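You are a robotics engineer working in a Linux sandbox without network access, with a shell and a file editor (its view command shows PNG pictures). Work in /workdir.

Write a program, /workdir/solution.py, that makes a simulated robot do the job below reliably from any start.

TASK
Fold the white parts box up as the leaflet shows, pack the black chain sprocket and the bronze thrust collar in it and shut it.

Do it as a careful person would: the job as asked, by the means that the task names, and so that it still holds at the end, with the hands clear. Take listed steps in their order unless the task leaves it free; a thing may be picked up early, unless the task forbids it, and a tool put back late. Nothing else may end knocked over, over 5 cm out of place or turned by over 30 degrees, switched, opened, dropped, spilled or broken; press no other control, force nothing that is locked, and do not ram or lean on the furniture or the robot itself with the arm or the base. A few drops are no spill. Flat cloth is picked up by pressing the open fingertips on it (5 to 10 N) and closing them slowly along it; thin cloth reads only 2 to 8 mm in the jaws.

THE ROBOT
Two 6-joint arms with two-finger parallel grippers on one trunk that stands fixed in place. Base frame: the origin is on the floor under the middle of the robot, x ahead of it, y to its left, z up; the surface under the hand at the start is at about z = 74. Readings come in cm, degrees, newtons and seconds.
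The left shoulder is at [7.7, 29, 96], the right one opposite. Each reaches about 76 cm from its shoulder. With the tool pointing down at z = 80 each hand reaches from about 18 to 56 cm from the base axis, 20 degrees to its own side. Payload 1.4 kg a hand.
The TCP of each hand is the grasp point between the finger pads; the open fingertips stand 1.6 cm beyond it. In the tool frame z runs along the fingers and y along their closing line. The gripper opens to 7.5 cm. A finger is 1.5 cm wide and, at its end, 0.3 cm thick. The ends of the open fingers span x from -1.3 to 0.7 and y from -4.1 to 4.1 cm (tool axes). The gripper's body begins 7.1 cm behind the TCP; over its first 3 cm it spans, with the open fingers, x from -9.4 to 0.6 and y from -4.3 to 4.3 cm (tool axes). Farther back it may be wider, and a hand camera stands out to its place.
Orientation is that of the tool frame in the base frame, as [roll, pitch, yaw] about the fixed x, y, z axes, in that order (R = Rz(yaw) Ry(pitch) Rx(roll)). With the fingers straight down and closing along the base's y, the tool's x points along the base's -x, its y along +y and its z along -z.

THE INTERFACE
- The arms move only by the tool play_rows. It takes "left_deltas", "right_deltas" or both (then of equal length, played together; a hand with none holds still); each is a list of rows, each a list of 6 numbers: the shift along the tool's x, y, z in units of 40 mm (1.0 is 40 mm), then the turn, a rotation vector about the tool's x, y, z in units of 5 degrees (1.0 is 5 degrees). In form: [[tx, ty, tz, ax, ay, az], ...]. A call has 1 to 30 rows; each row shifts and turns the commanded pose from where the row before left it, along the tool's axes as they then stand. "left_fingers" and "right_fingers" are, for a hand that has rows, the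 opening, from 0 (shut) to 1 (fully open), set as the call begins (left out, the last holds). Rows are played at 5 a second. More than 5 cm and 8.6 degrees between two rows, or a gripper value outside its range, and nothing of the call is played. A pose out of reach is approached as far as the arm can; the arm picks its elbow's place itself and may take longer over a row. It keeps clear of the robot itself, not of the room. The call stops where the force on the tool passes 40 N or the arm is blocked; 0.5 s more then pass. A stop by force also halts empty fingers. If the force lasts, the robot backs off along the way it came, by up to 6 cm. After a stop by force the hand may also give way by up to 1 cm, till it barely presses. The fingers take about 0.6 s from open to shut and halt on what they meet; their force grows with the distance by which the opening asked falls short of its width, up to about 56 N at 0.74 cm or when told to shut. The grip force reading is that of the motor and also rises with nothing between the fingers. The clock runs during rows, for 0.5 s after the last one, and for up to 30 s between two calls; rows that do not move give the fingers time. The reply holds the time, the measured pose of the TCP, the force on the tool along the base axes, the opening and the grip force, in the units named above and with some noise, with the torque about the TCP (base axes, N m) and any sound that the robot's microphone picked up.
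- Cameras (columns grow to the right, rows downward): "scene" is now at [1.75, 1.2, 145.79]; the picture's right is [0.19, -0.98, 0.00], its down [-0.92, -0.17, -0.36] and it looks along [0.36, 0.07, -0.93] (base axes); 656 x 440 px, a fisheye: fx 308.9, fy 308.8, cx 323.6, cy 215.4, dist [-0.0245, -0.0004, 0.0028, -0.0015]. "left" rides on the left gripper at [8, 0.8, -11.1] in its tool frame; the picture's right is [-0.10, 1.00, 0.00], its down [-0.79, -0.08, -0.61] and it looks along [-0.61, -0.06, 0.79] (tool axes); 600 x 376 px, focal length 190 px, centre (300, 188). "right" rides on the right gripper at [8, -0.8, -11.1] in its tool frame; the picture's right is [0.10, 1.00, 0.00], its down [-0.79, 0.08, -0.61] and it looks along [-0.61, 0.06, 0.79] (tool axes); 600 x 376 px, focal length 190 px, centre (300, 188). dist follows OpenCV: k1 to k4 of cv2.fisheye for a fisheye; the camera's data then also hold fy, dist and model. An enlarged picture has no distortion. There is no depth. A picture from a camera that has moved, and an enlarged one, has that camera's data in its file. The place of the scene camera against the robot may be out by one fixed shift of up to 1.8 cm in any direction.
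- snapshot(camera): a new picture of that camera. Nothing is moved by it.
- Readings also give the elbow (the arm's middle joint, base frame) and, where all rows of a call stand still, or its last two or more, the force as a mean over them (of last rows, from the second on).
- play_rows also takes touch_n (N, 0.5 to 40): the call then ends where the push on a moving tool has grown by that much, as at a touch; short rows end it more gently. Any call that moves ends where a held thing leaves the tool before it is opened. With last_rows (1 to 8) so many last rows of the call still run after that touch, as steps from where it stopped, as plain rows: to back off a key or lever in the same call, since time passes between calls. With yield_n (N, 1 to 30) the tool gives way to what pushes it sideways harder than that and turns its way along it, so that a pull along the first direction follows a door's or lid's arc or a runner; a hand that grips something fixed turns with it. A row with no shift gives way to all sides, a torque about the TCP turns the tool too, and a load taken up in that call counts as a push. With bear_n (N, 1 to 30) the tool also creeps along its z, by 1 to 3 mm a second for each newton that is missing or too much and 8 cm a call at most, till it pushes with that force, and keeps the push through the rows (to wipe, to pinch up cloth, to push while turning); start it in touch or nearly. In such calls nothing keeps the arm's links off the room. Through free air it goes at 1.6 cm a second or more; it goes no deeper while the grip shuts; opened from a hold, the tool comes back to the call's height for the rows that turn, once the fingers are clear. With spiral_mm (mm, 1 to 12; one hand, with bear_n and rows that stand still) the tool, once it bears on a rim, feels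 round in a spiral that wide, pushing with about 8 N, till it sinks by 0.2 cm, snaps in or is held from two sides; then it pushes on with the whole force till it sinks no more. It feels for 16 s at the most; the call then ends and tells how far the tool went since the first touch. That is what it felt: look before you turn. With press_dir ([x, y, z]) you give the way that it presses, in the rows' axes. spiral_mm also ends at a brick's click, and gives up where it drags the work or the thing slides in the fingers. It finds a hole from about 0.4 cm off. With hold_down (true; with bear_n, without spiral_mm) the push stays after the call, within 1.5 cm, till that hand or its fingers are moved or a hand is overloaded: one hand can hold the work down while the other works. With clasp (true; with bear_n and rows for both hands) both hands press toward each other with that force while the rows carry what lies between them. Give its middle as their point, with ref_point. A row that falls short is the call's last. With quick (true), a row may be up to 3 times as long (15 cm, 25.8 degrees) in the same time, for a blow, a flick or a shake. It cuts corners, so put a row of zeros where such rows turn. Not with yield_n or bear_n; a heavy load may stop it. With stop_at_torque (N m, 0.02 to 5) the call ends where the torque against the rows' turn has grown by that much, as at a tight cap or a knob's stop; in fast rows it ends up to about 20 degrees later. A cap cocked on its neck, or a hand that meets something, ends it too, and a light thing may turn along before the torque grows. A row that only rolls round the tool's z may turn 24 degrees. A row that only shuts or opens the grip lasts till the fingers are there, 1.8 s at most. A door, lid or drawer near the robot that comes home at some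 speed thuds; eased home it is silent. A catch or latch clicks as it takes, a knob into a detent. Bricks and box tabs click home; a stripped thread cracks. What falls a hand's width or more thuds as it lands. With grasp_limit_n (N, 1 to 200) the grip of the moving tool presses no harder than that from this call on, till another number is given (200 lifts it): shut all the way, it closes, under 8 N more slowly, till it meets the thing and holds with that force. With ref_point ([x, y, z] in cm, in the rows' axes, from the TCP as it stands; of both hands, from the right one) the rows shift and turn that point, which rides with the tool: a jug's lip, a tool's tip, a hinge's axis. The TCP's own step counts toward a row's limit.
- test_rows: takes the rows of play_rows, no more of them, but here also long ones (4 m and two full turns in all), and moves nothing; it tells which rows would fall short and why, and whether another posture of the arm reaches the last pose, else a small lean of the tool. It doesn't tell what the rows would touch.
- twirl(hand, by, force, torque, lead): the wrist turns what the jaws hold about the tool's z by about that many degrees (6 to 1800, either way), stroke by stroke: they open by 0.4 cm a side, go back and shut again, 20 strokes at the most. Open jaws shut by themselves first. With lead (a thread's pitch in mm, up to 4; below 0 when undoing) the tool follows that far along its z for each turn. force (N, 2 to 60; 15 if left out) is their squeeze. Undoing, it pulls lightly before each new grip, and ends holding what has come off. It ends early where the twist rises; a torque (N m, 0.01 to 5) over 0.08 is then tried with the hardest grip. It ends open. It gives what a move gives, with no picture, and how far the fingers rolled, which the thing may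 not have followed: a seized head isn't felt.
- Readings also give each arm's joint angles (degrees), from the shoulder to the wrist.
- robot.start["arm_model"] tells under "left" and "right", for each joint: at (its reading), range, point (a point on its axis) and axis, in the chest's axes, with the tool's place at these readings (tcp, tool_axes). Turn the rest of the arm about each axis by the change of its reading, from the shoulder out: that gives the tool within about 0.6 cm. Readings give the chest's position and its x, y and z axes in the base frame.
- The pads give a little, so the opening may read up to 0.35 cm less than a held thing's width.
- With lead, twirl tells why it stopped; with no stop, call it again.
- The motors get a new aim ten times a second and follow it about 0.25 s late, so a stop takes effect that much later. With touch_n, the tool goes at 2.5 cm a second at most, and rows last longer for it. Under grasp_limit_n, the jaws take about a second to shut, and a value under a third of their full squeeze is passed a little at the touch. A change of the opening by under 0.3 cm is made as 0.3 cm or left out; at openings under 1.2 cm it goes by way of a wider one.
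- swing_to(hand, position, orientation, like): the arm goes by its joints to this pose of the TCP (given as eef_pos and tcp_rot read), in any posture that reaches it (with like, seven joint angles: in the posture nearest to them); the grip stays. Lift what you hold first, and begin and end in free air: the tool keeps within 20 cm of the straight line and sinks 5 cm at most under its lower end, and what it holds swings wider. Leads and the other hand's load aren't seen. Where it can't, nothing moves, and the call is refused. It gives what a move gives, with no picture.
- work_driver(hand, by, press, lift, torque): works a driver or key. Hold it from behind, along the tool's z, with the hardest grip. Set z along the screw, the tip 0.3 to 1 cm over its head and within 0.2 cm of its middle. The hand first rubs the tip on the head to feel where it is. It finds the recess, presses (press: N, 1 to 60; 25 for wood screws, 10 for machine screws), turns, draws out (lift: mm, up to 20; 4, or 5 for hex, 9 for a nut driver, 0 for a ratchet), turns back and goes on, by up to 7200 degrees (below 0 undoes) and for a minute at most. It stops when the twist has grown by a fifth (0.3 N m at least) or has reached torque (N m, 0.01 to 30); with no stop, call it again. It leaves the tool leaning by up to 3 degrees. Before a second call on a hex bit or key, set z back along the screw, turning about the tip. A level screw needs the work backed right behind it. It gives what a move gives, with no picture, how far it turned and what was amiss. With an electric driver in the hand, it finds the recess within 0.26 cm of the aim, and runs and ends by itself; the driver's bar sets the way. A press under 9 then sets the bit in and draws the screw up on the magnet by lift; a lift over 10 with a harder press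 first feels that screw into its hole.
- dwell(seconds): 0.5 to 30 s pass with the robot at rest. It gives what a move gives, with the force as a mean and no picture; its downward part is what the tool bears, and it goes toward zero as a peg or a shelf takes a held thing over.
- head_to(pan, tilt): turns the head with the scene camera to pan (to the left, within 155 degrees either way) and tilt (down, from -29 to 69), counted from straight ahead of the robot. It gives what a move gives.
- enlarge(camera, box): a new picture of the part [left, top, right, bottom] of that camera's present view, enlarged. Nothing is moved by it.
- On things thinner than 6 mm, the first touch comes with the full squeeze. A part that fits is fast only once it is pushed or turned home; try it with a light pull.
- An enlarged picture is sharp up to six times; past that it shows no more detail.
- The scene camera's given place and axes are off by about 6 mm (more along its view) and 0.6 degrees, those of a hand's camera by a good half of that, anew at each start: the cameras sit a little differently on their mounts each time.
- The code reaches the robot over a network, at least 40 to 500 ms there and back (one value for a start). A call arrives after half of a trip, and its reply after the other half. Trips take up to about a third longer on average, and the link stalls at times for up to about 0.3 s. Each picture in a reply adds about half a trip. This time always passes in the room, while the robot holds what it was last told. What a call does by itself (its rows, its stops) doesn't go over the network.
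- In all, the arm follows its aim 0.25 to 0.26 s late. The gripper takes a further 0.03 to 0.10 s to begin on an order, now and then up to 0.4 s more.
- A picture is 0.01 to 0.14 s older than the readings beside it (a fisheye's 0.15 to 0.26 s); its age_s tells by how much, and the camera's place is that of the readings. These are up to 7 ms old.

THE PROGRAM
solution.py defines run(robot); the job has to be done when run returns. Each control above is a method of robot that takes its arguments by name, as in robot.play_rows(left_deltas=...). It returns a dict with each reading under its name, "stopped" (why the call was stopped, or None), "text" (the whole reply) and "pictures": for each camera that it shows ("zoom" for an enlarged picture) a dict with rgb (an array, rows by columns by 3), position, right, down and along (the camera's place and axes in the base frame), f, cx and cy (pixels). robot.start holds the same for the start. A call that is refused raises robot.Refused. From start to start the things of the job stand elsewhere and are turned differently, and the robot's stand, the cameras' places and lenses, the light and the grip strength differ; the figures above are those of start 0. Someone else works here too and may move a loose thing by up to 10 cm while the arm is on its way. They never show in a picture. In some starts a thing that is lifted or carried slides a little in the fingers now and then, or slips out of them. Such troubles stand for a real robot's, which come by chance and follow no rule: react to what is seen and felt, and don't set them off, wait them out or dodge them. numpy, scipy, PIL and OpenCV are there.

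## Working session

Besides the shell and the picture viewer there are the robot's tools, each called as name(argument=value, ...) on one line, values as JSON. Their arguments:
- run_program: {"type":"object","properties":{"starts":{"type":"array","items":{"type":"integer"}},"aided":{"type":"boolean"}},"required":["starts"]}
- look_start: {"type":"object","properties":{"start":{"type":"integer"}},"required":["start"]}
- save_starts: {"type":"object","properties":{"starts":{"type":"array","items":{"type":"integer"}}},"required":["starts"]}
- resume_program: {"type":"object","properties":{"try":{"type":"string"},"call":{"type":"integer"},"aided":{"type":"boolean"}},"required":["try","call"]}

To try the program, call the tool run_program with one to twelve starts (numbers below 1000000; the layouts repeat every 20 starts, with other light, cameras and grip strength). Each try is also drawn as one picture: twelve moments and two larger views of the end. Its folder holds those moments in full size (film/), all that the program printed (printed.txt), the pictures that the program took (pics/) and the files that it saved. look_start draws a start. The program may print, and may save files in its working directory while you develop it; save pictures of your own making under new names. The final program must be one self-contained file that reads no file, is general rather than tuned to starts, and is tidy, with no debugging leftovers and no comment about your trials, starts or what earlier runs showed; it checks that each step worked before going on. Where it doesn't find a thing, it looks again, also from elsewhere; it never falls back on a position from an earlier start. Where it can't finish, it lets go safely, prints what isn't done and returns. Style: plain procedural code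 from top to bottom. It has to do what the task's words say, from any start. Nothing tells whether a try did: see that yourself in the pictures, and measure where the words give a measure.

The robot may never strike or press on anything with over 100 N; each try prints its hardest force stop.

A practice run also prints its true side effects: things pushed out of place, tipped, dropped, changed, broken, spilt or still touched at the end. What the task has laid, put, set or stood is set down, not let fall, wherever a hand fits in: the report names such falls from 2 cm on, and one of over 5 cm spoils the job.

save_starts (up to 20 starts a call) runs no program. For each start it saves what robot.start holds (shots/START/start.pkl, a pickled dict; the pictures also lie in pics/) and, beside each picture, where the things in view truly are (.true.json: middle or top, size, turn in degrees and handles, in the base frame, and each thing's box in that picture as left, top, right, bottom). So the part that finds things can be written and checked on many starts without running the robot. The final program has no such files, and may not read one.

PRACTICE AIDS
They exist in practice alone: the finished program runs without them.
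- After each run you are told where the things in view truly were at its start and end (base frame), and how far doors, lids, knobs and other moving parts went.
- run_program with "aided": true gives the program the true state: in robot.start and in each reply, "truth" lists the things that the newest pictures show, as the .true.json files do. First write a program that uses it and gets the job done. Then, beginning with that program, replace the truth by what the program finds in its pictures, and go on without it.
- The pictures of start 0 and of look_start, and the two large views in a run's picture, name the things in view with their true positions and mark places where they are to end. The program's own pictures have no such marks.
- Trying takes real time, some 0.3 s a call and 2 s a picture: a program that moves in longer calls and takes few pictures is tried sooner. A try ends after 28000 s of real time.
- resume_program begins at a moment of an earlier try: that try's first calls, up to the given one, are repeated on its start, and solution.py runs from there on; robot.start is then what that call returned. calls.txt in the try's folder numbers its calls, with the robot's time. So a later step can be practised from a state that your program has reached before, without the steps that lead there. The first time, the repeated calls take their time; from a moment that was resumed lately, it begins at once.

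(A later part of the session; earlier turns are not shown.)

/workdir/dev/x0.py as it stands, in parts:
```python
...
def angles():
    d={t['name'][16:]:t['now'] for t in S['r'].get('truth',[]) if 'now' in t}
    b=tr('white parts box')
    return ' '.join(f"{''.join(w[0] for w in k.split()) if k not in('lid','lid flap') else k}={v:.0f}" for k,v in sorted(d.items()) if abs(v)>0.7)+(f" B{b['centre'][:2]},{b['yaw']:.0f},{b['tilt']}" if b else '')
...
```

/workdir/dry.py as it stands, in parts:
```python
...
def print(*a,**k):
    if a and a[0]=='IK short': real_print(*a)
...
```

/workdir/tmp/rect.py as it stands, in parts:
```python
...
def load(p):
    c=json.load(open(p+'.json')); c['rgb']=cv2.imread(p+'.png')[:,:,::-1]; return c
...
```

View /workdir/start0/pics/000_scene.png

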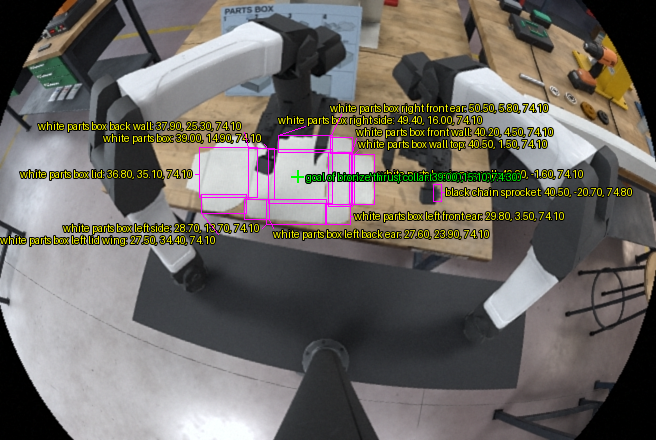

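```bash
cd /workdir; sed -n '/^def run/,$p' runs/023_start0/solution.py; cat runs/023_start0/printed.txt | cut -c1-260 | head -80; ls runs/002*/pics runs/003*/pics | head -70; ls tmp
```

```text
def run(robot):
    begin(robot); h='left'
    inner=lambda op:np.array([0.05,op/2,1.6])
    O=lambda a:ori(90,a,0)
    R=O(-3); P=[-6.5,0,0.3]
    go(h,[[-6.7,12,6],[-6.7,0,4]],R,fingers=1,v=15,tip=inner(7.5)); look(h)
    go(h,[-6.5,0,1.3],R,tip=inner(7.5)); look(h)
    go(h,P,R,v=3,F=[0,0,-6],tip=inner(7.5),n=3)
    go(h,P,R,v=3,F=[0,0,-20],tip=inner(6.7),n=3,fingers=6.7/7.5)
    go(h,P,R,tag='squeeze',tip=inner(6.4),n=5,fingers=0,grasp_limit_n=10)
    for a in (20,35):
        go(h,P,O(a),tag=a,tip=inner(6.3),w=3)
    go(h,P,O(35),tag='open',tip=inner(7.5),fingers=1,F=[0,0,-8],n=3,grasp_limit_n=200)
    go(h,P,O(0),tag='back',tip=inner(7.5))
    go(h,P,O(0),tag='squeeze',tip=inner(6),n=5,fingers=0,grasp_limit_n=8,F=[0,0,-14]); zoom(h)
    for a,op in ((10,5.5),(20,4),(30,2)):
        go(h,P,O(a),tag=a,tip=inner(op),w=3)
    zoom(h)
    go(h,P,O(30),tag='open',tip=inner(7.5),fingers=1,F=[0,0,0],n=3,grasp_limit_n=200)
    go(h,[-6.5,0,1],O(0),tag='back',tip=inner(7.5))
    mid=np.array([0.05,0,1.6])
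    for a in (0,15,30,40):
        boxpose()
        go(h,[-7.65,0,1.2],O(0),tip=mid)
        go(h,[-7.65,0,1.2],O(0),tag='shut',tip=mid,fingers=0.6/7.5,n=4)
        if a: go(h,[[-7.65+1.0*np.sin(np.radians(b)),0,1.0*np.cos(np.radians(b))] for b in (a/2,a)],[O(a/2),O(a)],tag=a,tip=mid,w=3); zoom(h)
        go(h,[-7.65,0,1.5],O(a/2),tip=mid,fingers=0.5,n=2)
        go(h,[-8.65,0,1.5],O(0),tag='free',tip=mid,fingers=1,n=2)
    go(h,[-6.7,0,8],O(0),tag='up',tip=inner(7.5),F=[0,0,0])
    take(robot.dwell(seconds=30)); go(h,[-6.7,0,8],O(0),tag='later',tip=inner(7.5))
 look left 69 69 [ 0.68 -0.19  0.74] [-0.56 -2.73 -0.03]
 look left 51 51 [ 0.64 -0.21  0.73] [-0.21 -2.97 -0.23]
squeeze l [-6.5  0.   0.3] at [-6.83 -0.01  0.77] F [-4.3, -1.3, 27.5] op 5.62 10.6 off [-0.9  5.7  2.1 -2.6 -7.  -0.9]  B[38.9, 14.8],6,0
20 l [-6.5  0.   0.3] at [-6.79 -0.32  1.  ] F [-3.4, -1.8, 25.1] op 5.22 6.6 off [ -0.9   5.9   1.4 -10.3  -1.1  -2.8] ls=23 B[39.0, 14.8],6,0
35 l [-6.5  0.   0.3] at [-6.62 -0.43  1.12] F [-3.2, -1.8, 25.1] op 5.08 11.4 off [ -0.8   6.1   0.6 -15.8   1.2  -4.2] ls=38 B[39.0, 14.8],6,0
open l [-6.5  0.   0.3] at [-7.2  -0.52  1.54] F [3.6, -1.5, 12.1] op 7.42 0.0 off [ 0.4  1.3  1.2 -9.8  1.7 -0.9] ls=11 B[39.0, 14.8],6,0
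back l [-6.5  0.   0.3] at [-7.39  0.07  0.96] F [-0.1, -2.7, 12.1] op 7.45 0.1 off [ 0.2  1.3  1.6 -5.2 -0.1  0.6] ls=11 B[39.0, 14.8],6,0
squeeze l [-6.5  0.   0.3] at [-7.19  0.14  0.87] F [-4.0, -0.9, 20.4] op 5.15 14.9 off [-1.2  4.6  1.3 -3.5 -2.6 -1.6] ls=10 B[38.8, 14.8],6,0
10 l [-6.5  0.   0.3] at [-7.39  0.02  1.02] F [-4.7, 0.6, 21.5] op 5.15 6.4 off [-1.1  4.8  0.9 -6.  -2.  -1.9] ls=21 B[38.8, 14.8],6,0
20 l [-6.5  0.   0.3] at [-7.91 -0.09  1.49] F [-6.3, -1.9, 22.0] op 5.15 6.5 off [ -1.2   5.    0.6 -10.2   0.6  -2.3] ls=32 B[38.8, 14.8],6,0
30 l [-6.5  0.   0.3] at [-8.47 -0.05  2.33] F [-5.3, -0.8, 23.0] op 5.15 5.6 off [ -1.3   5.3  -0.1 -14.8   2.4  -4.2] ls=44 B[38.9, 14.8],6,0
open l [-6.5  0.   0.3] at [-7.45 -0.09  1.62] F [3.8, -1.3, 3.7] op 7.49 0.0 off [ 0.6 -0.5  1.  -4.7  1.1  0. ] ls=18 B[38.9, 14.8],6,0
back l [-6.5  0.   1. ] at [-6.57 -0.21  1.08] F [3.6, -1.4, -2.1] op 7.49 0.1 off [ 0.6 -1.4  0.8 -1.6  1.6  1. ] ls=18 B[38.9, 14.8],6,0
shut l [-7.65  0.    1.2 ] at [-7.69  0.53  3.16] F [-6.3, 0.3, 18.1] op 1.55 55.1 off [-0.5  3.8  0.6 -3.8 -0.1 -1.3] ls=43 B[41.6, 15.3],6,0
free l [-8.65  0.    1.5 ] at [-7.67 -0.37  2.49] F [1.5, -0.2, 0.7] op 7.49 0.0 off [ 0.6  0.2  1.  -1.4 -0.9  1.1] ls=20 B[43.0, 15.5],8,0
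shut l [-7.65  0.    1.2 ] at [-7.09  0.61  3.56] F [-3.8, 0.4, 18.1] op 1.22 40.3 off [-0.6  3.8  1.1 -3.7 -1.8 -1.5] ls=53 B[45.8, 16.2],9,0
15 l [-7.39  0.    0.97] at [-6.21  0.56  4.44] F [-2.7, 0.0, 17.4] op 1.12 35.0 off [-0.4  5.1  1.5 -3.8 -4.4 -2.1] ls=69 B[45.8, 16.2],9,0
free l [-8.65  0.    1.5 ] at [-8.63 -0.06  1.6 ] F [3.9, -1.6, -0.2] op 7.49 0.0 off [ 0.6 -1.5  0.8 -1.7  1.1  1.1] llw=1 ls=21 B[46.8, 16.0],11,0
shut l [-7.65  0.    1.2 ] at [-6.15  0.26  3.68] F [-3.7, 0.6, 13.5] op 0.76 7.4 off [-0.2  3.6  1.6 -2.1 -2.1 -0.8] llw=1 ls=73 B[49.0, 16.5],11,0
30 l [-7.15  0.    0.87] at [-4.87  0.14  4.34] F [-1.3, 1.6, 13.6] op 0.79 9.0 off [-0.   5.4  1.6 -0.7 -4.1 -1.6] llw=1 ls=99 B[48.9, 16.5],11,0
free l [-8.65  0.    1.5 ] at [-8.61 -0.22  1.38] F [5.1, -1.7, -2.2] op 7.49 0.1 off [ 0.5 -2.1  1.2 -1.6  1.4  1.1] llw=1 ls=49 B[48.5, 16.3],11,0
shut l [-7.65  0.    1.2 ] at [-6.84  0.31  1.53] F [-1.2, 0.5, 0.9] op 0.58 1.8 off [-0.   1.3  0.   1.1 -0.3 -0.7] llw=1 ls=83 B[49.1, 16.5],11,0
IK short left 4.6 [ 20.82  80.87  33.17  88.    73.18 -62.32]
IK short left 8.07 [ 20.34  92.59   9.36  88.    72.14 -63.54]
IK short left 14.95 [ 19.88  84.29  24.92  88.    71.15 -64.78]
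IK short left 15.63 [ 19.45  84.62  24.92  86.29  70.22 -66.05]
40 l [-7.01  0.    0.77] at [-2.27 -2.54  1.38] F [3.9, -2.4, 14.8] op 0.54 0.4 off [-0.5  2.1  5.4 -3.3 -1.6 -3.5] llw=1 ls=109 B[53.4, 15.1],14,0
free l [-8.65  0.    1.5 ] at [-8.75 -0.18  1.27] F [5.7, -2.6, -1.7] op 7.49 0.0 off [ 0.5 -2.   0.8 -1.3  1.5  1.1] llw=1 ls=58 B[50.1, 15.9],9,0
up l [-6.7  0.   8. ] at [-6.97  0.2   7.81] F [-0.1, 1.0, -2.2] op 7.49 0.0 off [ 0.7 -1.9 -0.9  0.9  0.3  0.9] llw=1 ls=58 B[50.1, 15.9],9,0
later l [-6.7  0.   8. ] at [-6.76 -0.17  8.26] F [0.2, 0.8, -1.8] op 7.49 0.1 off [ 0.4 -1.5 -0.4  0.8  0.3  0.7] llw=1 ls=58 B[50.1, 15.9],9,0
runs/002_start1/pics:
000_left.json
000_left.png
000_right.json
000_right.png
000_scene.json
000_scene.png
002_scene.json
002_scene.png
003_zoom.json
003_zoom.png

runs/003_start1/pics:
000_left.json
000_left.png
000_right.json
000_right.png
000_scene.json
000_scene.png
002_zoom.json
002_zoom.png
003_zoom.json
003_zoom.png
004_zoom.json
004_zoom.png
005_zoom.json
005_zoom.png
007_scene.json
007_scene.png
008_zoom.json
008_zoom.png
009_zoom.json
009_zoom.png
010_zoom.json
010_zoom.png
011_zoom.json
011_zoom.png
a.png
an.py
an2.py
an3.py
an4.py
an5.py
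an6.py
cal.pkl
cal1.py
cal2.py
fitout.py
g.py
lay.py
m0.png
m1.png
r.py
rect.py
top.py
```

View /workdir/runs/023_start0/film.png

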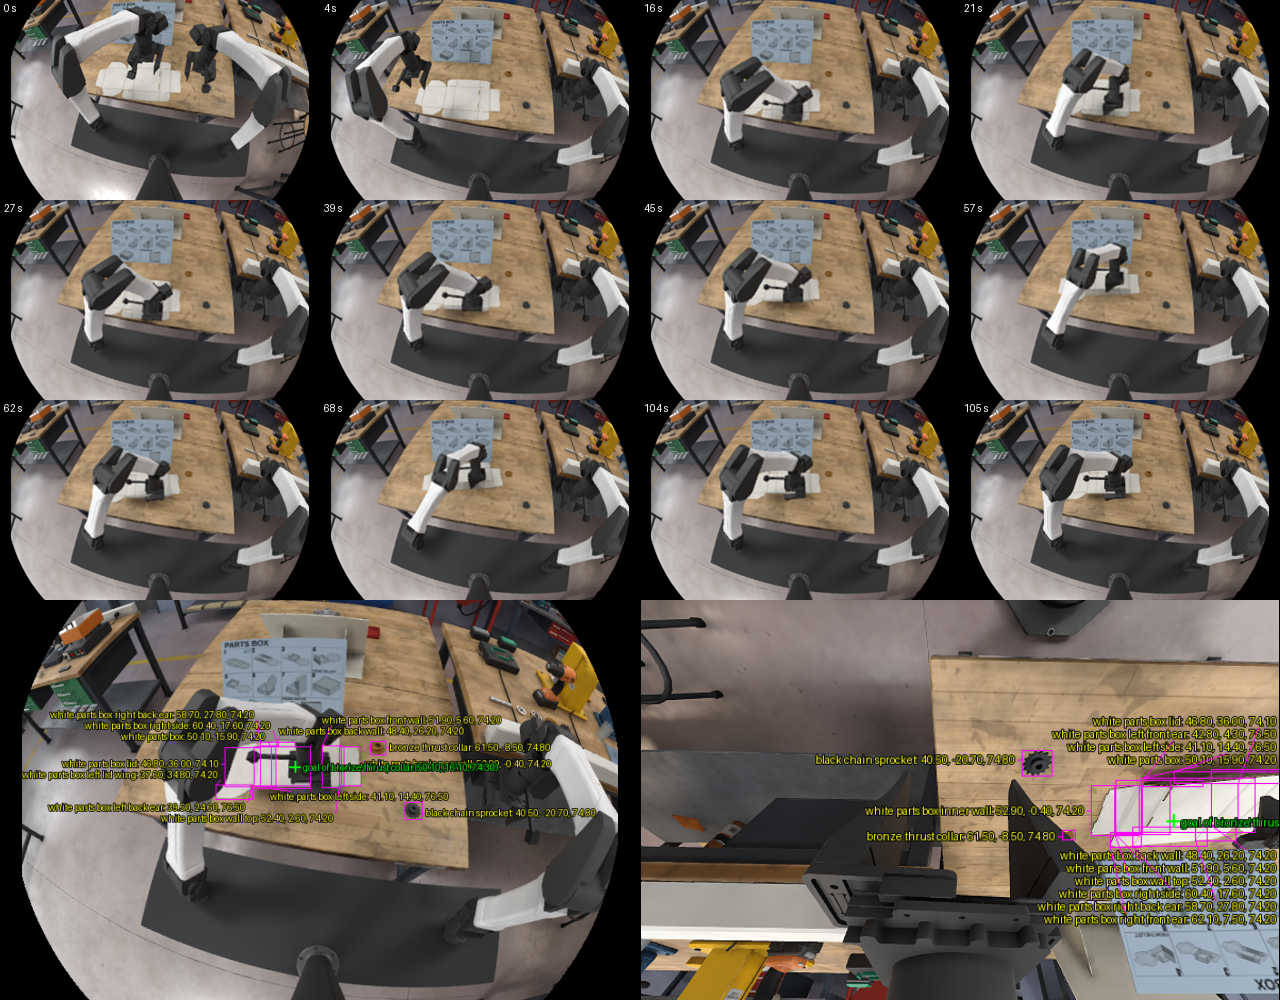

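```bash
cd /workdir; python3 - <<'E'
import pickle,json,numpy as np
np.set_printoptions(precision=4,suppress=True,linewidth=200)
st=pickle.load(open('shots/0/start.pkl','rb'))
print(st.keys())
for h in ('left','right'):
    m=st['arm_model'][h]
    for k in m: print(h,k,np.array(m[k]).tolist())
print({k:(v if k!='rgb' else v.shape) for k,v in st['pictures']['scene'].items()})
for n in range(20):
    st=pickle.load(open(f'shots/{n}/start.pkl','rb'))
    T={}
    for c in ['scene','left','right']:
        for t in json.load(open(f'shots/{n}/pics/000_{c}.true.json'))['things']: T[t['name']]=t
    b=T['white parts box']
    print(n,b['size'],b['foot_top_z'],st['chest position'],[ (k[:12],T[k]['centre'][:2],T[k]['size']) for k in T if 'box' not in k])
E
cat tmp/cal2.py
```

```text
dict_keys(['stopped', 'text', 'time_s', 'left_eef_pos', 'left_tcp_rot', 'left_force', 'left_moment', 'left_opening', 'left_gripper_force', 'left_joint angles', 'left_elbow', 'right_eef_pos', 'right_tcp_rot', 'right_force', 'right_moment', 'right_opening', 'right_gripper_force', 'right_joint angles', 'right_elbow', 'chest position', 'chest axes', 'head pan, tilt', 'pictures', 'arm_model'])
left at [30.48, 14.36, 0.0, 89.19, 75.95, 89.25, 29.65]
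left range [[-148.0, 173.0], [-88.0, 118.0], [0.0, 0.0], [2.0, 175.0], [-88.0, 88.0], [2.0, 178.0], [-118.0, 118.0]]
left point [[6.0, 30.0, -4.09], [7.72, 28.98, 0.0], [7.72, 28.98, 0.0], [13.36, 25.66, 25.58], [35.1, 12.87, 25.67], [38.57, 10.83, 18.31], [35.16, 12.78, 14.74]]
left axis [[0.0, 0.0, -1.0], [0.5072, 0.8618, 0.0], [0.0, 0.0, 0.0], [0.5072, 0.8618, 0.0], [0.5072, 0.8618, 0.0], [0.8618, -0.5072, 0.0089], [-0.001, 0.0158, 0.9999]]
left slides [False, False, False, False, False, False, False]
left tcp [30.78, 12.64, 1.64]
left tool_axes [[-0.9999, 0.0145, -0.0012], [0.0146, 0.9998, -0.0158], [0.001, -0.0158, -0.9999]]
right at [33.3, 19.15, 0.0, 88.86, 71.31, 89.01, 32.26]
right range [[-148.0, 173.0], [-88.0, 118.0], [0.0, 0.0], [2.0, 175.0], [-88.0, 88.0], [2.0, 178.0], [-118.0, 118.0]]
right point [[6.0, -30.0, -4.09], [7.67, -28.9, 0.0], [7.67, -28.9, 0.0], [14.91, -24.15, 24.94], [35.93, -10.34, 23.07], [39.31, -8.12, 15.72], [36.01, -10.22, 12.14]]
right axis [[0.0, 0.0, 1.0], [-0.549, 0.8358, 0.0], [0.0, 0.0, 0.0], [-0.549, 0.8358, 0.0], [-0.549, 0.8358, 0.0], [-0.8358, -0.5489, -0.0119], [0.0005, 0.0209, -0.9998]]
right slides [False, False, False, False, False, False, False]
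right tcp [31.62, -10.02, -0.96]
right tool_axes [[-0.9998, -0.0181, -0.0009], [-0.0181, 0.9996, 0.0209], [0.0005, 0.0209, -0.9998]]
{'position': array([  1.75,   1.2 , 145.79]), 'right': array([ 0.1851, -0.9827,  0.    ]), 'down': array([-0.9159, -0.1725, -0.3624]), 'along': array([ 0.3561,  0.0671, -0.932 ]), 'f': 308.9, 'cx': 323.6, 'cy': 215.4, 'fy': 308.8, 'dist': array([-0.0245, -0.0004,  0.0028, -0.0015]), 'model': 'fisheye', 'age_s': 0.197, 'rgb': (440, 656, 3)}
0 [15.3, 15.3, 0.3] [74.0, 74.3] [-0.0, 0.01, 96.0] [('black chain ', [40.5, -20.7], [5.4, 5.4, 1.6]), ('bronze thrus', [61.5, -8.5], [5.2, 5.2, 1.6])]
1 [15.3, 15.3, 0.3] [74.0, 74.3] [-0.01, 0.01, 96.0] [('black chain ', [53.2, -16.7], [5.4, 5.4, 1.6]), ('bronze thrus', [38.2, -13.8], [5.2, 5.2, 1.6])]
2 [15.3, 15.3, 0.3] [74.0, 74.3] [-0.01, 0.0, 96.0] [('black chain ', [61.0, -10.1], [5.4, 5.4, 1.6]), ('bronze thrus', [41.4, -17.6], [5.2, 5.2, 1.6])]
3 [15.3, 15.3, 0.3] [74.0, 74.3] [0.0, -0.01, 96.0] [('black chain ', [24.8, -1.0], [5.4, 5.4, 1.6]), ('bronze thrus', [42.0, -20.7], [5.2, 5.2, 1.6])]
4 [15.3, 15.3, 0.3] [74.0, 74.3] [0.0, 0.01, 96.0] [('black chain ', [46.9, -11.2], [5.4, 5.4, 1.6]), ('bronze thrus', [56.2, 1.5], [5.2, 5.2, 1.6])]
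5 [15.3, 15.3, 0.3] [74.0, 74.3] [-0.0, -0.0, 95.99] [('black chain ', [41.0, 1.5], [5.4, 5.4, 1.6]), ('bronze thrus', [30.7, -0.3], [5.2, 5.2, 1.6])]
6 [15.3, 15.3, 0.3] [74.0, 74.3] [0.0, -0.0, 95.99] [('black chain ', [34.1, -24.8], [5.4, 5.4, 1.6]), ('bronze thrus', [52.1, -18.4], [5.2, 5.2, 1.6])]
7 [15.3, 15.3, 0.3] [74.0, 74.3] [0.01, 0.02, 96.0] [('black chain ', [38.4, -17.7], [5.4, 5.4, 1.6]), ('bronze thrus', [50.3, -17.9], [5.2, 5.2, 1.6])]
8 [15.3, 15.3, 0.3] [74.0, 74.3] [0.02, -0.01, 96.02] [('black chain ', [55.1, -3.4], [5.4, 5.4, 1.6]), ('bronze thrus', [24.6, -20.1], [5.2, 5.2, 1.6])]
9 [15.3, 15.3, 0.3] [74.0, 74.3] [-0.01, 0.01, 96.01] [('black chain ', [61.4, -4.3], [5.4, 5.4, 1.6]), ('bronze thrus', [49.8, -3.9], [5.2, 5.2, 1.6])]
10 [15.3, 15.3, 0.3] [74.0, 74.3] [0.01, -0.01, 96.01] [('black chain ', [46.7, -24.2], [5.4, 5.4, 1.6]), ('bronze thrus', [60.4, -11.3], [5.2, 5.2, 1.6])]
11 [15.3, 15.3, 0.3] [74.0, 74.3] [0.01, 0.01, 96.0] [('black chain ', [36.8, -6.4], [5.4, 5.4, 1.6]), ('bronze thrus', [27.3, -12.2], [5.2, 5.2, 1.6])]
12 [15.3, 15.3, 0.3] [74.0, 74.3] [-0.01, 0.0, 95.99] [('black chain ', [37.1, -7.8], [5.4, 5.4, 1.6]), ('bronze thrus', [54.0, -16.6], [5.2, 5.2, 1.6])]
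13 [15.3, 15.3, 0.3] [74.0, 74.3] [0.0, -0.0, 96.02] [('black chain ', [48.2, -5.5], [5.4, 5.4, 1.6]), ('bronze thrus', [44.9, -15.3], [5.2, 5.2, 1.6])]
14 [15.3, 15.3, 0.3] [74.0, 74.3] [-0.01, -0.01, 95.98] [('black chain ', [24.3, -14.6], [5.4, 5.4, 1.6]), ('bronze thrus', [48.2, -5.2], [5.2, 5.2, 1.6])]
15 [15.3, 15.3, 0.3] [74.0, 74.3] [0.0, 0.01, 95.98] [('black chain ', [29.7, -11.8], [5.4, 5.4, 1.6]), ('bronze thrus', [47.4, -9.5], [5.2, 5.2, 1.6])]
16 [15.3, 15.3, 0.3] [74.0, 74.3] [-0.0, 0.03, 96.0] [('black chain ', [39.6, -10.8], [5.4, 5.4, 1.6]), ('bronze thrus', [55.8, -18.2], [5.2, 5.2, 1.6])]
17 [15.3, 15.3, 0.3] [74.0, 74.3] [-0.0, -0.0, 96.01] [('black chain ', [26.0, -8.8], [5.4, 5.4, 1.6]), ('bronze thrus', [57.7, -8.1], [5.2, 5.2, 1.6])]
18 [15.3, 15.3, 0.3] [74.0, 74.3] [0.0, -0.0, 96.0] [('black chain ', [38.2, -8.7], [5.4, 5.4, 1.6]), ('bronze thrus', [50.9, -7.2], [5.2, 5.2, 1.6])]
19 [15.3, 15.3, 0.3] [74.0, 74.3] [-0.01, 0.01, 96.0] [('black chain ', [60.6, -13.6], [5.4, 5.4, 1.6]), ('bronze thrus', [48.9, -15.0], [5.2, 5.2, 1.6])]
import sys
for f in ('k0','v0','col'): exec(open(f'dev/{f}.py').read())
from scipy.optimize import least_squares
out=pickle.load(open('tmp/cal.pkl','rb'))
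def grav(A,q):
    pt,ax,p,R=joints(A,q); C=[pt[2],pt[3],pt[5],p+R@[-4.4,0,-10],p+R@[8.7,0,-12]]; first=[2,3,5,6,6]
    return np.array([[np.cross(c-pt[i],[0,0,-1])@ax[i]/100*(i<f) for c,f in zip(C,first)] for i in range(6)])
for run,(A,D) in out.items():
  for h in ('left','right'):
    V=[d for d in D if d['h']==h and len(d['P'])>50]
    for d in V:
        d['G']=grav(A[h],d['q']); p,R,_=fk(A[h],d['q']); d['mp']=R.T@(d['c']['p']-p); d['mR']=R.T@d['c']['R']
    for name,feat in (('off',[]),('g3',[(1,1),(2,2),(3,3)]),('g5',[(1,1),(2,2),(3,3),(4,3),(5,4)]),('g5+dir',[(1,1),(2,2),(3,3),(4,3),(5,4)]+[(i,-1) for i in range(6)]),('g5+sgn',[(1,1),(2,2),(3,3),(4,3),(5,4),(3,-2),(4,-2),(5,-2)])):
        def cam(z,d):
            dq=np.radians(z[:6]).copy()
            for (i,k),a in zip(feat,z[15:]): dq[i]+=np.radians(a)*(d['G'][i,k]*10 if k>=0 else np.degrees(d['qc']-d['q'])[i] if k==-1 else np.tanh(d['G'][i,3]*100))
            p,R,_=fk(A[h],d['q']+dq); return p+R@(d['mp']+z[6:9]),R@rv(np.radians(z[9:12]))@d['mR'],p,R
        def res(z):
            r=[]
            for d in V:
                pc,Rc,_,_=cam(z,d); X=d['P']@(d['RB']@rv([0,0,np.radians(z[14])])).T+d['B']+[z[12],z[13],0]
                r.append(((pix(d['c'],(X-pc)@Rc)-d['t'])*d['n']).sum(1))
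            return np.r_[np.concatenate(r),z[:6]/3,z[6:9]/.3,z[9:12]/.4,z[12:14]/.05,z[14]/.3]
        s=least_squares(res,np.zeros(15+len(feat)),loss='soft_l1',f_scale=0.5); z=s.x
        e=[]
        for d in V:
            pc,Rc,p,R=cam(z,d); tip=p+R@[0,0,1.6]; loc=Rc.T@(tip-pc); Q=rv([0,0,np.radians(z[14])]); t2=Q@(d['pc']+d['Rc']@loc-d['B'])+d['B']+[z[12],z[13],0]; e.append(np.linalg.norm(t2-tip))
        print(run[4:],h[0],name,'rms %.2f'%np.sqrt(np.mean(s.fun[:-15]**2)),'tip med %.2f max %.2f'%(np.median(e),max(e)),z[:6],z[6:12],z[15:])
```

```bash
mkdir -p /workdir/src; cd /workdir; cat > src/a_arm.py <<'E'
"""Folds the white parts box, packs the sprocket and the collar in it and shuts it.

Lengths are in cm. The box frame has its origin on the table under the middle of the
box's floor, u across the box, v towards the lid and w up.
"""
from types import SimpleNamespace

import cv2
import numpy as np
from scipy.ndimage import map_coordinates
from scipy.spatial.transform import Rotation

TABLE = 74.0
HANDS = ("left", "right")
S = SimpleNamespace()  # the robot, its arms and the estimate of the scene


class Failed(Exception):
    """A step that can't be finished."""


# ---------------------------------------------------------------- arm geometry

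JOINTS = [0, 1, 3, 4, 5, 6]  # the real joints among the seven that are read
OPEN = 7.5


def spin(axis, angle):
    """Rotation about x, y or z (0, 1, 2) by an angle or an array of angles."""
    R = np.zeros(np.shape(angle) + (3, 3))
    i, j = (axis + 1) % 3, (axis + 2) % 3
    R[..., axis, axis] = 1
    R[..., i, i] = R[..., j, j] = np.cos(angle)
    R[..., j, i] = np.sin(angle)
    R[..., i, j] = -np.sin(angle)
    return R


def matrix(vector):
    return Rotation.from_rotvec(vector).as_matrix()


def rotvec(R):
    return Rotation.from_matrix(R).as_rotvec()


def norm(vectors):
    return np.linalg.norm(vectors, axis=-1)


def make_arm(start, hand):
    """Link lengths and joint ranges from the robot's own arm model."""
    model = start["arm_model"][hand]
    point, axis = np.array(model["point"])[JOINTS], np.array(model["axis"])[JOINTS]
    at = np.radians(model["at"])[JOINTS]
    wrist = point[5] + (point[4] - point[5]) @ axis[5] * axis[5]
    fore = point[3] - point[2]
    return SimpleNamespace(
        hand=hand,
        sign=axis[0, 2],
        base=np.r_[point[0, :2], point[1, 2]] + np.round(start["chest position"], 1),
        links=np.array([norm((point[1] - point[0])[:2]), norm(point[2] - point[1]),
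                        norm(fore), norm(wrist - point[3])]),
        bend=at[1] + at[2] - np.arctan2(norm(fore[:2]), fore[2]),
        wrist=np.array(model["tool_axes"]) @ (wrist - model["tcp"]),
        limits=np.radians(model["range"])[JOINTS])


def forward(arm, q):
    """The joints' points and axes, the TCP and the tool's axes for joint angles q (..., 6)."""
    q1, q2, q3, q4, q5, q6 = np.moveaxis(q, -1, 0)
    plane = spin(2, arm.sign * q1)
    points = [arm.base + 0 * plane[..., 0]]
    for length, pitch in zip(arm.links, (np.pi / 2, q2, q2 + q3 - arm.bend, q2 + q3 + q4)):
        points.append(points[-1] + length * (plane @ spin(1, pitch))[..., 2])
    pitched = plane @ spin(1, q2 + q3 + q4)
    R = pitched @ spin(0, arm.sign * (q5 - np.pi / 2)) @ spin(2, arm.sign * q6)
    axes = [arm.sign * plane[..., 2], plane[..., 1], plane[..., 1], plane[..., 1],
            arm.sign * pitched[..., 0], arm.sign * R[..., 2]]
    return np.stack(points + points[-1:], -2), np.stack(axes, -2), points[-1] - R @ arm.wrist, R


def inverse(arm, p, R):
    """Joint angles for TCP poses, without regard to the joints' ranges."""
    shoulder, upper, fore, drop = arm.links
    W = p + R @ arm.wrist - arm.base
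    azimuth = np.arctan2(W[..., 1], W[..., 0])
    M = spin(2, -azimuth) @ R
    pitch = np.arctan2(M[..., 0, 2], M[..., 2, 2]) % (2 * np.pi)
    r = norm(W[..., :2]) - shoulder - drop * np.sin(pitch)
    z = W[..., 2] - drop * np.cos(pitch)
    elbow = np.arccos(np.clip((r * r + z * z - upper ** 2 - fore ** 2) / (2 * upper * fore), -1, 1))
    q2 = np.arctan2(r, z) - np.arctan2(fore * np.sin(elbow), upper + fore * np.cos(elbow))
    q3 = elbow + arm.bend
    return np.stack([arm.sign * azimuth, q2, q3, pitch - q2 - q3,
                     np.pi / 2 - arm.sign * np.arcsin(M[..., 1, 2]),
                     arm.sign * np.arctan2(M[..., 1, 0], M[..., 1, 1])], -1)


def slack(arm, q):
    """How far (degrees) the joints are from their stops and the elbow from being stretched."""
    room = np.minimum(q - arm.limits[:, 0], arm.limits[:, 1] - q).min(-1)
    return np.degrees(np.minimum(room, q[..., 2] - arm.bend - 0.25))


def sag(arm, q):
    """By how much the links hang off the motors' angles under their weight."""
    points, axes, p, R = forward(arm, q)
    tool = p + R @ [-4.4, 0, -10]
    loads = np.stack([tool, points[..., 3, :], tool, tool, tool, tool], -2)
    torque = (np.cross(loads - points, [0, 0, -0.01]) * axes).sum(-1)
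    return np.radians([0, 3, 0, 8.5, 6, 0]) * torque


def balls(arm, q, opening):
    """Spheres (x, y, z, radius) that fill out the gripper, the wrist and the arm."""
    finger = [(0.05, 0.12, 1.2, 0.45), (0.1, 0.3, -1, 0.6), (-2, 0.3, -1, 0.6), (-0.2, 0.6, -3.5, 0.9),
              (-2.2, 0.6, -3.5, 0.9), (-4.2, 0.6, -3.5, 0.9), (-0.5, 1.2, -6, 1.2), (-3.2, 1.2, -6, 1.2),
              (-5.8, 1.2, -6, 1.2), (-8.4, 1.2, -6.4, 1.2)]
    tool = [(x, side * (opening / 2 + y), z, r) for x, y, z, r in finger for side in (1, -1)]
    tool += [(x, y, -8.6, 1.5) for x in (-8.2, -5.7, -3.2, -0.7) for y in (-3.4, 0, 3.4)]
    tool += [(-4.4, 0, z, 3.2) for z in (-11, -14, -17)]
    tool = np.array(tool + [(8.7, 0, -12, 1.8), (1.5, 0, -12.3, 0.6), (4.5, 0, -12.3, 0.6)])
    points, axes, p, R = forward(arm, q)
    shoulder, elbow, knuckle, wrist = np.moveaxis(points[..., 1:5, :], -2, 0)
    centres = [wrist - 2.4 * arm.sign * axes[..., 4, :], (wrist + knuckle) / 2]
    centres += [elbow + (knuckle - elbow) * t for t in np.linspace(0, 1, 7)]
    centres += [shoulder + (elbow - shoulder) * t for t in (0.3, 0.5, 0.7, 0.85)]
    centres = np.concatenate([p[..., None, :] + tool[:, :3] @ np.swapaxes(R, -1, -2),
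                              np.stack(centres, -2)], -2)
    return centres, np.r_[tool[:, 3], 3.0, 3.0, [3.5] * 11]
E
cat > src/b_box.py <<'E'


# ---------------------------------------------------------------- the blank

HALF_CARD = 0.15


def mirrored(half):
    return half + [(-u, v) for u, v in reversed(half)]


def make_panels():
    """Each panel: its parent, a point on its crease, the way it lies from there, its outline."""
    panels = {
        "floor": (None, (0, 0), (0, 1), mirrored([(7.65, -7.65), (7.65, 7.65)])),
        "front": ("floor", (0, -7.65), (0, -1), mirrored([(7.82, -13.19), (7.82, -7.65)])),
        "top": ("front", (0, -13.19), (0, -1), mirrored([(7.45, -13.84), (7.45, -13.19)])),
        "inner": ("top", (0, -13.84), (0, -1), mirrored([(7.1, -19.2), (7.42, -13.84)])),
        "back": ("floor", (0, 7.65), (0, 1), mirrored([(7.66, 7.65), (7.66, 13.14)])),
        "lid": ("back", (0, 13.14), (0, 1), mirrored([(7.25, 13.14), (7.25, 27.49)])),
        "flap": ("lid", (0, 27.49), (0, 1), mirrored([(6.76, 27.49), (5.56, 32.2)]))}
    side = [(7.65, -7.35), (13.17, -7.35), (13.17, 7.35), (7.65, 7.35)]
    ear = [(8.0, 7.35), (12.98, 7.35), (12.98, 11.33), (11.98, 13.35), (8.0, 13.35)]
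    wing = [(7.22, 13.84), (8.14, 14.04), (9.23, 14.77), (10.57, 16.43), (11.9, 19.0), (11.9, 25.05),
            (7.22, 26.89)]
    for s in (-1, 1):
        panels["side", s] = ("floor", (s * 7.65, 0), (s, 0), np.array(side)[::s] * (s, 1))
        panels["wing", s] = ("lid", (s * 7.22, 0), (s, 0), np.array(wing)[::s] * (s, 1))
        for t in (-1, 1):
            panels["ear", s, t] = (("side", s), (0, t * 7.35), (0, t), np.array(ear)[::s * t] * (s, t))
    return panels


PANELS = make_panels()
NAMES = list(PANELS)


def lineage(name):
    return [] if name is None else [name] + lineage(PANELS[name][0])


MOVES = np.array([[crease in lineage(name) for crease in NAMES] for name in NAMES])


def cut_edges(step=0.5):
    """Points along the panels' free edges, their outward normals and their panels."""
    points, normals, owners = [], [], []
    for k, (name, (_, _, _, outline)) in enumerate(PANELS.items()):
        creases = [PANELS[other][1:3] for other in NAMES[1:] if name in (other, PANELS[other][0])]
        for a, b in zip(np.array(outline), np.roll(outline, -1, axis=0)):
            length = norm(b - a)
            if length < 1 or any(max(abs((a - at) @ out), abs((b - at) @ out)) < 0.1 for at, out in creases):
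                continue
            count = int(length / step)
            for t in (np.arange(count) + 0.8) / (count + 0.6):
                u, v = a + (b - a) * t
                tab = name == "inner" and v < -19.19 and 2.2 < abs(u) < 6.1
                if not tab or 2.8 < abs(u) < 5.5:
                    points.append([u, v - 0.3 * tab, 0])
                    normals.append([(b - a)[1] / length, (a - b)[0] / length, 0])
                    owners.append(k)
    return np.array(points), np.array(normals), np.array(owners)


EDGE, EDGE_OUT, EDGE_PANEL = cut_edges()

# The estimate: the box's x, y and yaw, its creases' angles, each arm's joint offsets and camera
# mount, the scene camera's mount, and the play of the joints in the newest picture.
POSE = slice(0, 3)
CREASES = slice(3, 17)
MOUNT = {"left": slice(17, 29), "right": slice(29, 41), "scene": slice(41, 47)}
PLAY = slice(47, 53)
SLOT = {name: 2 + k for k, name in enumerate(NAMES)}


def angle(name):
    return np.degrees(S.x[SLOT[name]])


def panel_frames(x):
    """For each panel, the rotation and shift from the flat blank to the room, and its crease."""
    turns, shifts = [spin(2, x[2])], [np.array([x[0], x[1], TABLE + HALF_CARD])]
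    axes, pivots = [np.array([0, 0, 1.0])], [shifts[0]]
    for name in NAMES[1:]:
        parent, at, out, _ = PANELS[name]
        R, t = turns[NAMES.index(parent)], shifts[NAMES.index(parent)]
        at, axis = np.array([*at, 0]), np.array([out[1], -out[0], 0.0])
        fold = spin(int(out[0] != 0), x[SLOT[name]] * axis.sum())
        turns.append(R @ fold)
        shifts.append(t + R @ (at - fold @ at))
        axes.append(R @ axis)
        pivots.append(t + R @ at)
    return np.array(turns), np.array(shifts), np.array(axes), np.array(pivots)
E
cat > tmp/t1.py <<'E'
import pickle
exec(open('src/a_arm.py').read()); exec(open('src/b_box.py').read())
np.set_printoptions(precision=3,suppress=True,linewidth=200)
for n in (0,5,9):
  st=pickle.load(open(f'shots/{n}/start.pkl','rb'))
  for h in HANDS:
    A=make_arm(st,h); q=np.radians(st[h+'_joint angles'])[JOINTS]
    pt,ax,p,R=forward(A,q); R0=Rotation.from_euler('xyz',st[h+'_tcp_rot'],degrees=True).as_matrix()
    print(A.links,np.degrees(A.bend),A.wrist,p-st[h+'_eef_pos'],np.degrees(rotvec(R@R0.T)),np.degrees(inverse(A,p,R)-q), np.abs(ax-np.array(st['arm_model'][h]['axis'])[JOINTS]).max())
m,ch,L=pickle.load(open('runs/024_start6/log.pkl','rb'))
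print(L[0][3].keys(),len(EDGE),np.bincount(EDGE_PANEL),NAMES)
E
python3 tmp/t1.py
```

```text
[ 2.    26.404 25.223  7.395] 13.754438399819515 [ -4.393  -0.003 -16.632] [ 0.014 -0.024 -0.025] [-0.042  0.061 -0.103] [-0.  0. -0.  0.  0.  0.] 0.0006588415385273064
[ 2.    26.4   25.22   7.398] 13.757775366790346 [ -4.397  -0.006 -16.633] [-0.019  0.    -0.052] [-0.035  0.027  0.006] [ 0. -0.  0.  0.  0.  0.] 0.001428215883753848
[ 2.    26.401 25.218  7.396] 13.7535580176086 [ -4.408  -0.004 -16.635] [-0.035 -0.009  0.021] [-0.042  0.083  0.001] [-0.  0. -0.  0.  0. -0.] 0.0008873335727816005
[ 1.996 26.405 25.221  7.394] 13.738632552289818 [ -4.4    -0.005 -16.632] [-0.04   0.028 -0.011] [0.028 0.099 0.105] [-0.  0.  0. -0.  0. -0.] 0.001110759078128437
[ 1.999 26.398 25.218  7.408] 13.770882093267321 [ -4.393   0.    -16.629] [ 0.008  0.012 -0.021] [ 0.035 -0.004  0.001] [ 0. -0.  0. -0.  0.  0.] 0.0007987413138023352
[ 1.995 26.405 25.221  7.401] 13.761392884390993 [ -4.399  -0.002 -16.633] [ 0.013  0.02  -0.012] [-0.078 -0.011 -0.003] [-0.  0.  0. -0.  0. -0.] 0.0005757358737765346
dict_keys(['position', 'right', 'down', 'along', 'f', 'cx', 'cy', 'age_s', 'rgb']) 368 [ 0 22  0 42 20  0 40 29 33 30 30 29 33 30 30] ['floor', 'front', 'top', 'inner', 'back', 'lid', 'flap', ('side', -1), ('wing', -1), ('ear', -1, -1), ('ear', -1, 1), ('side', 1), ('wing', 1), ('ear', 1, -1), ('ear', 1, 1)]
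```

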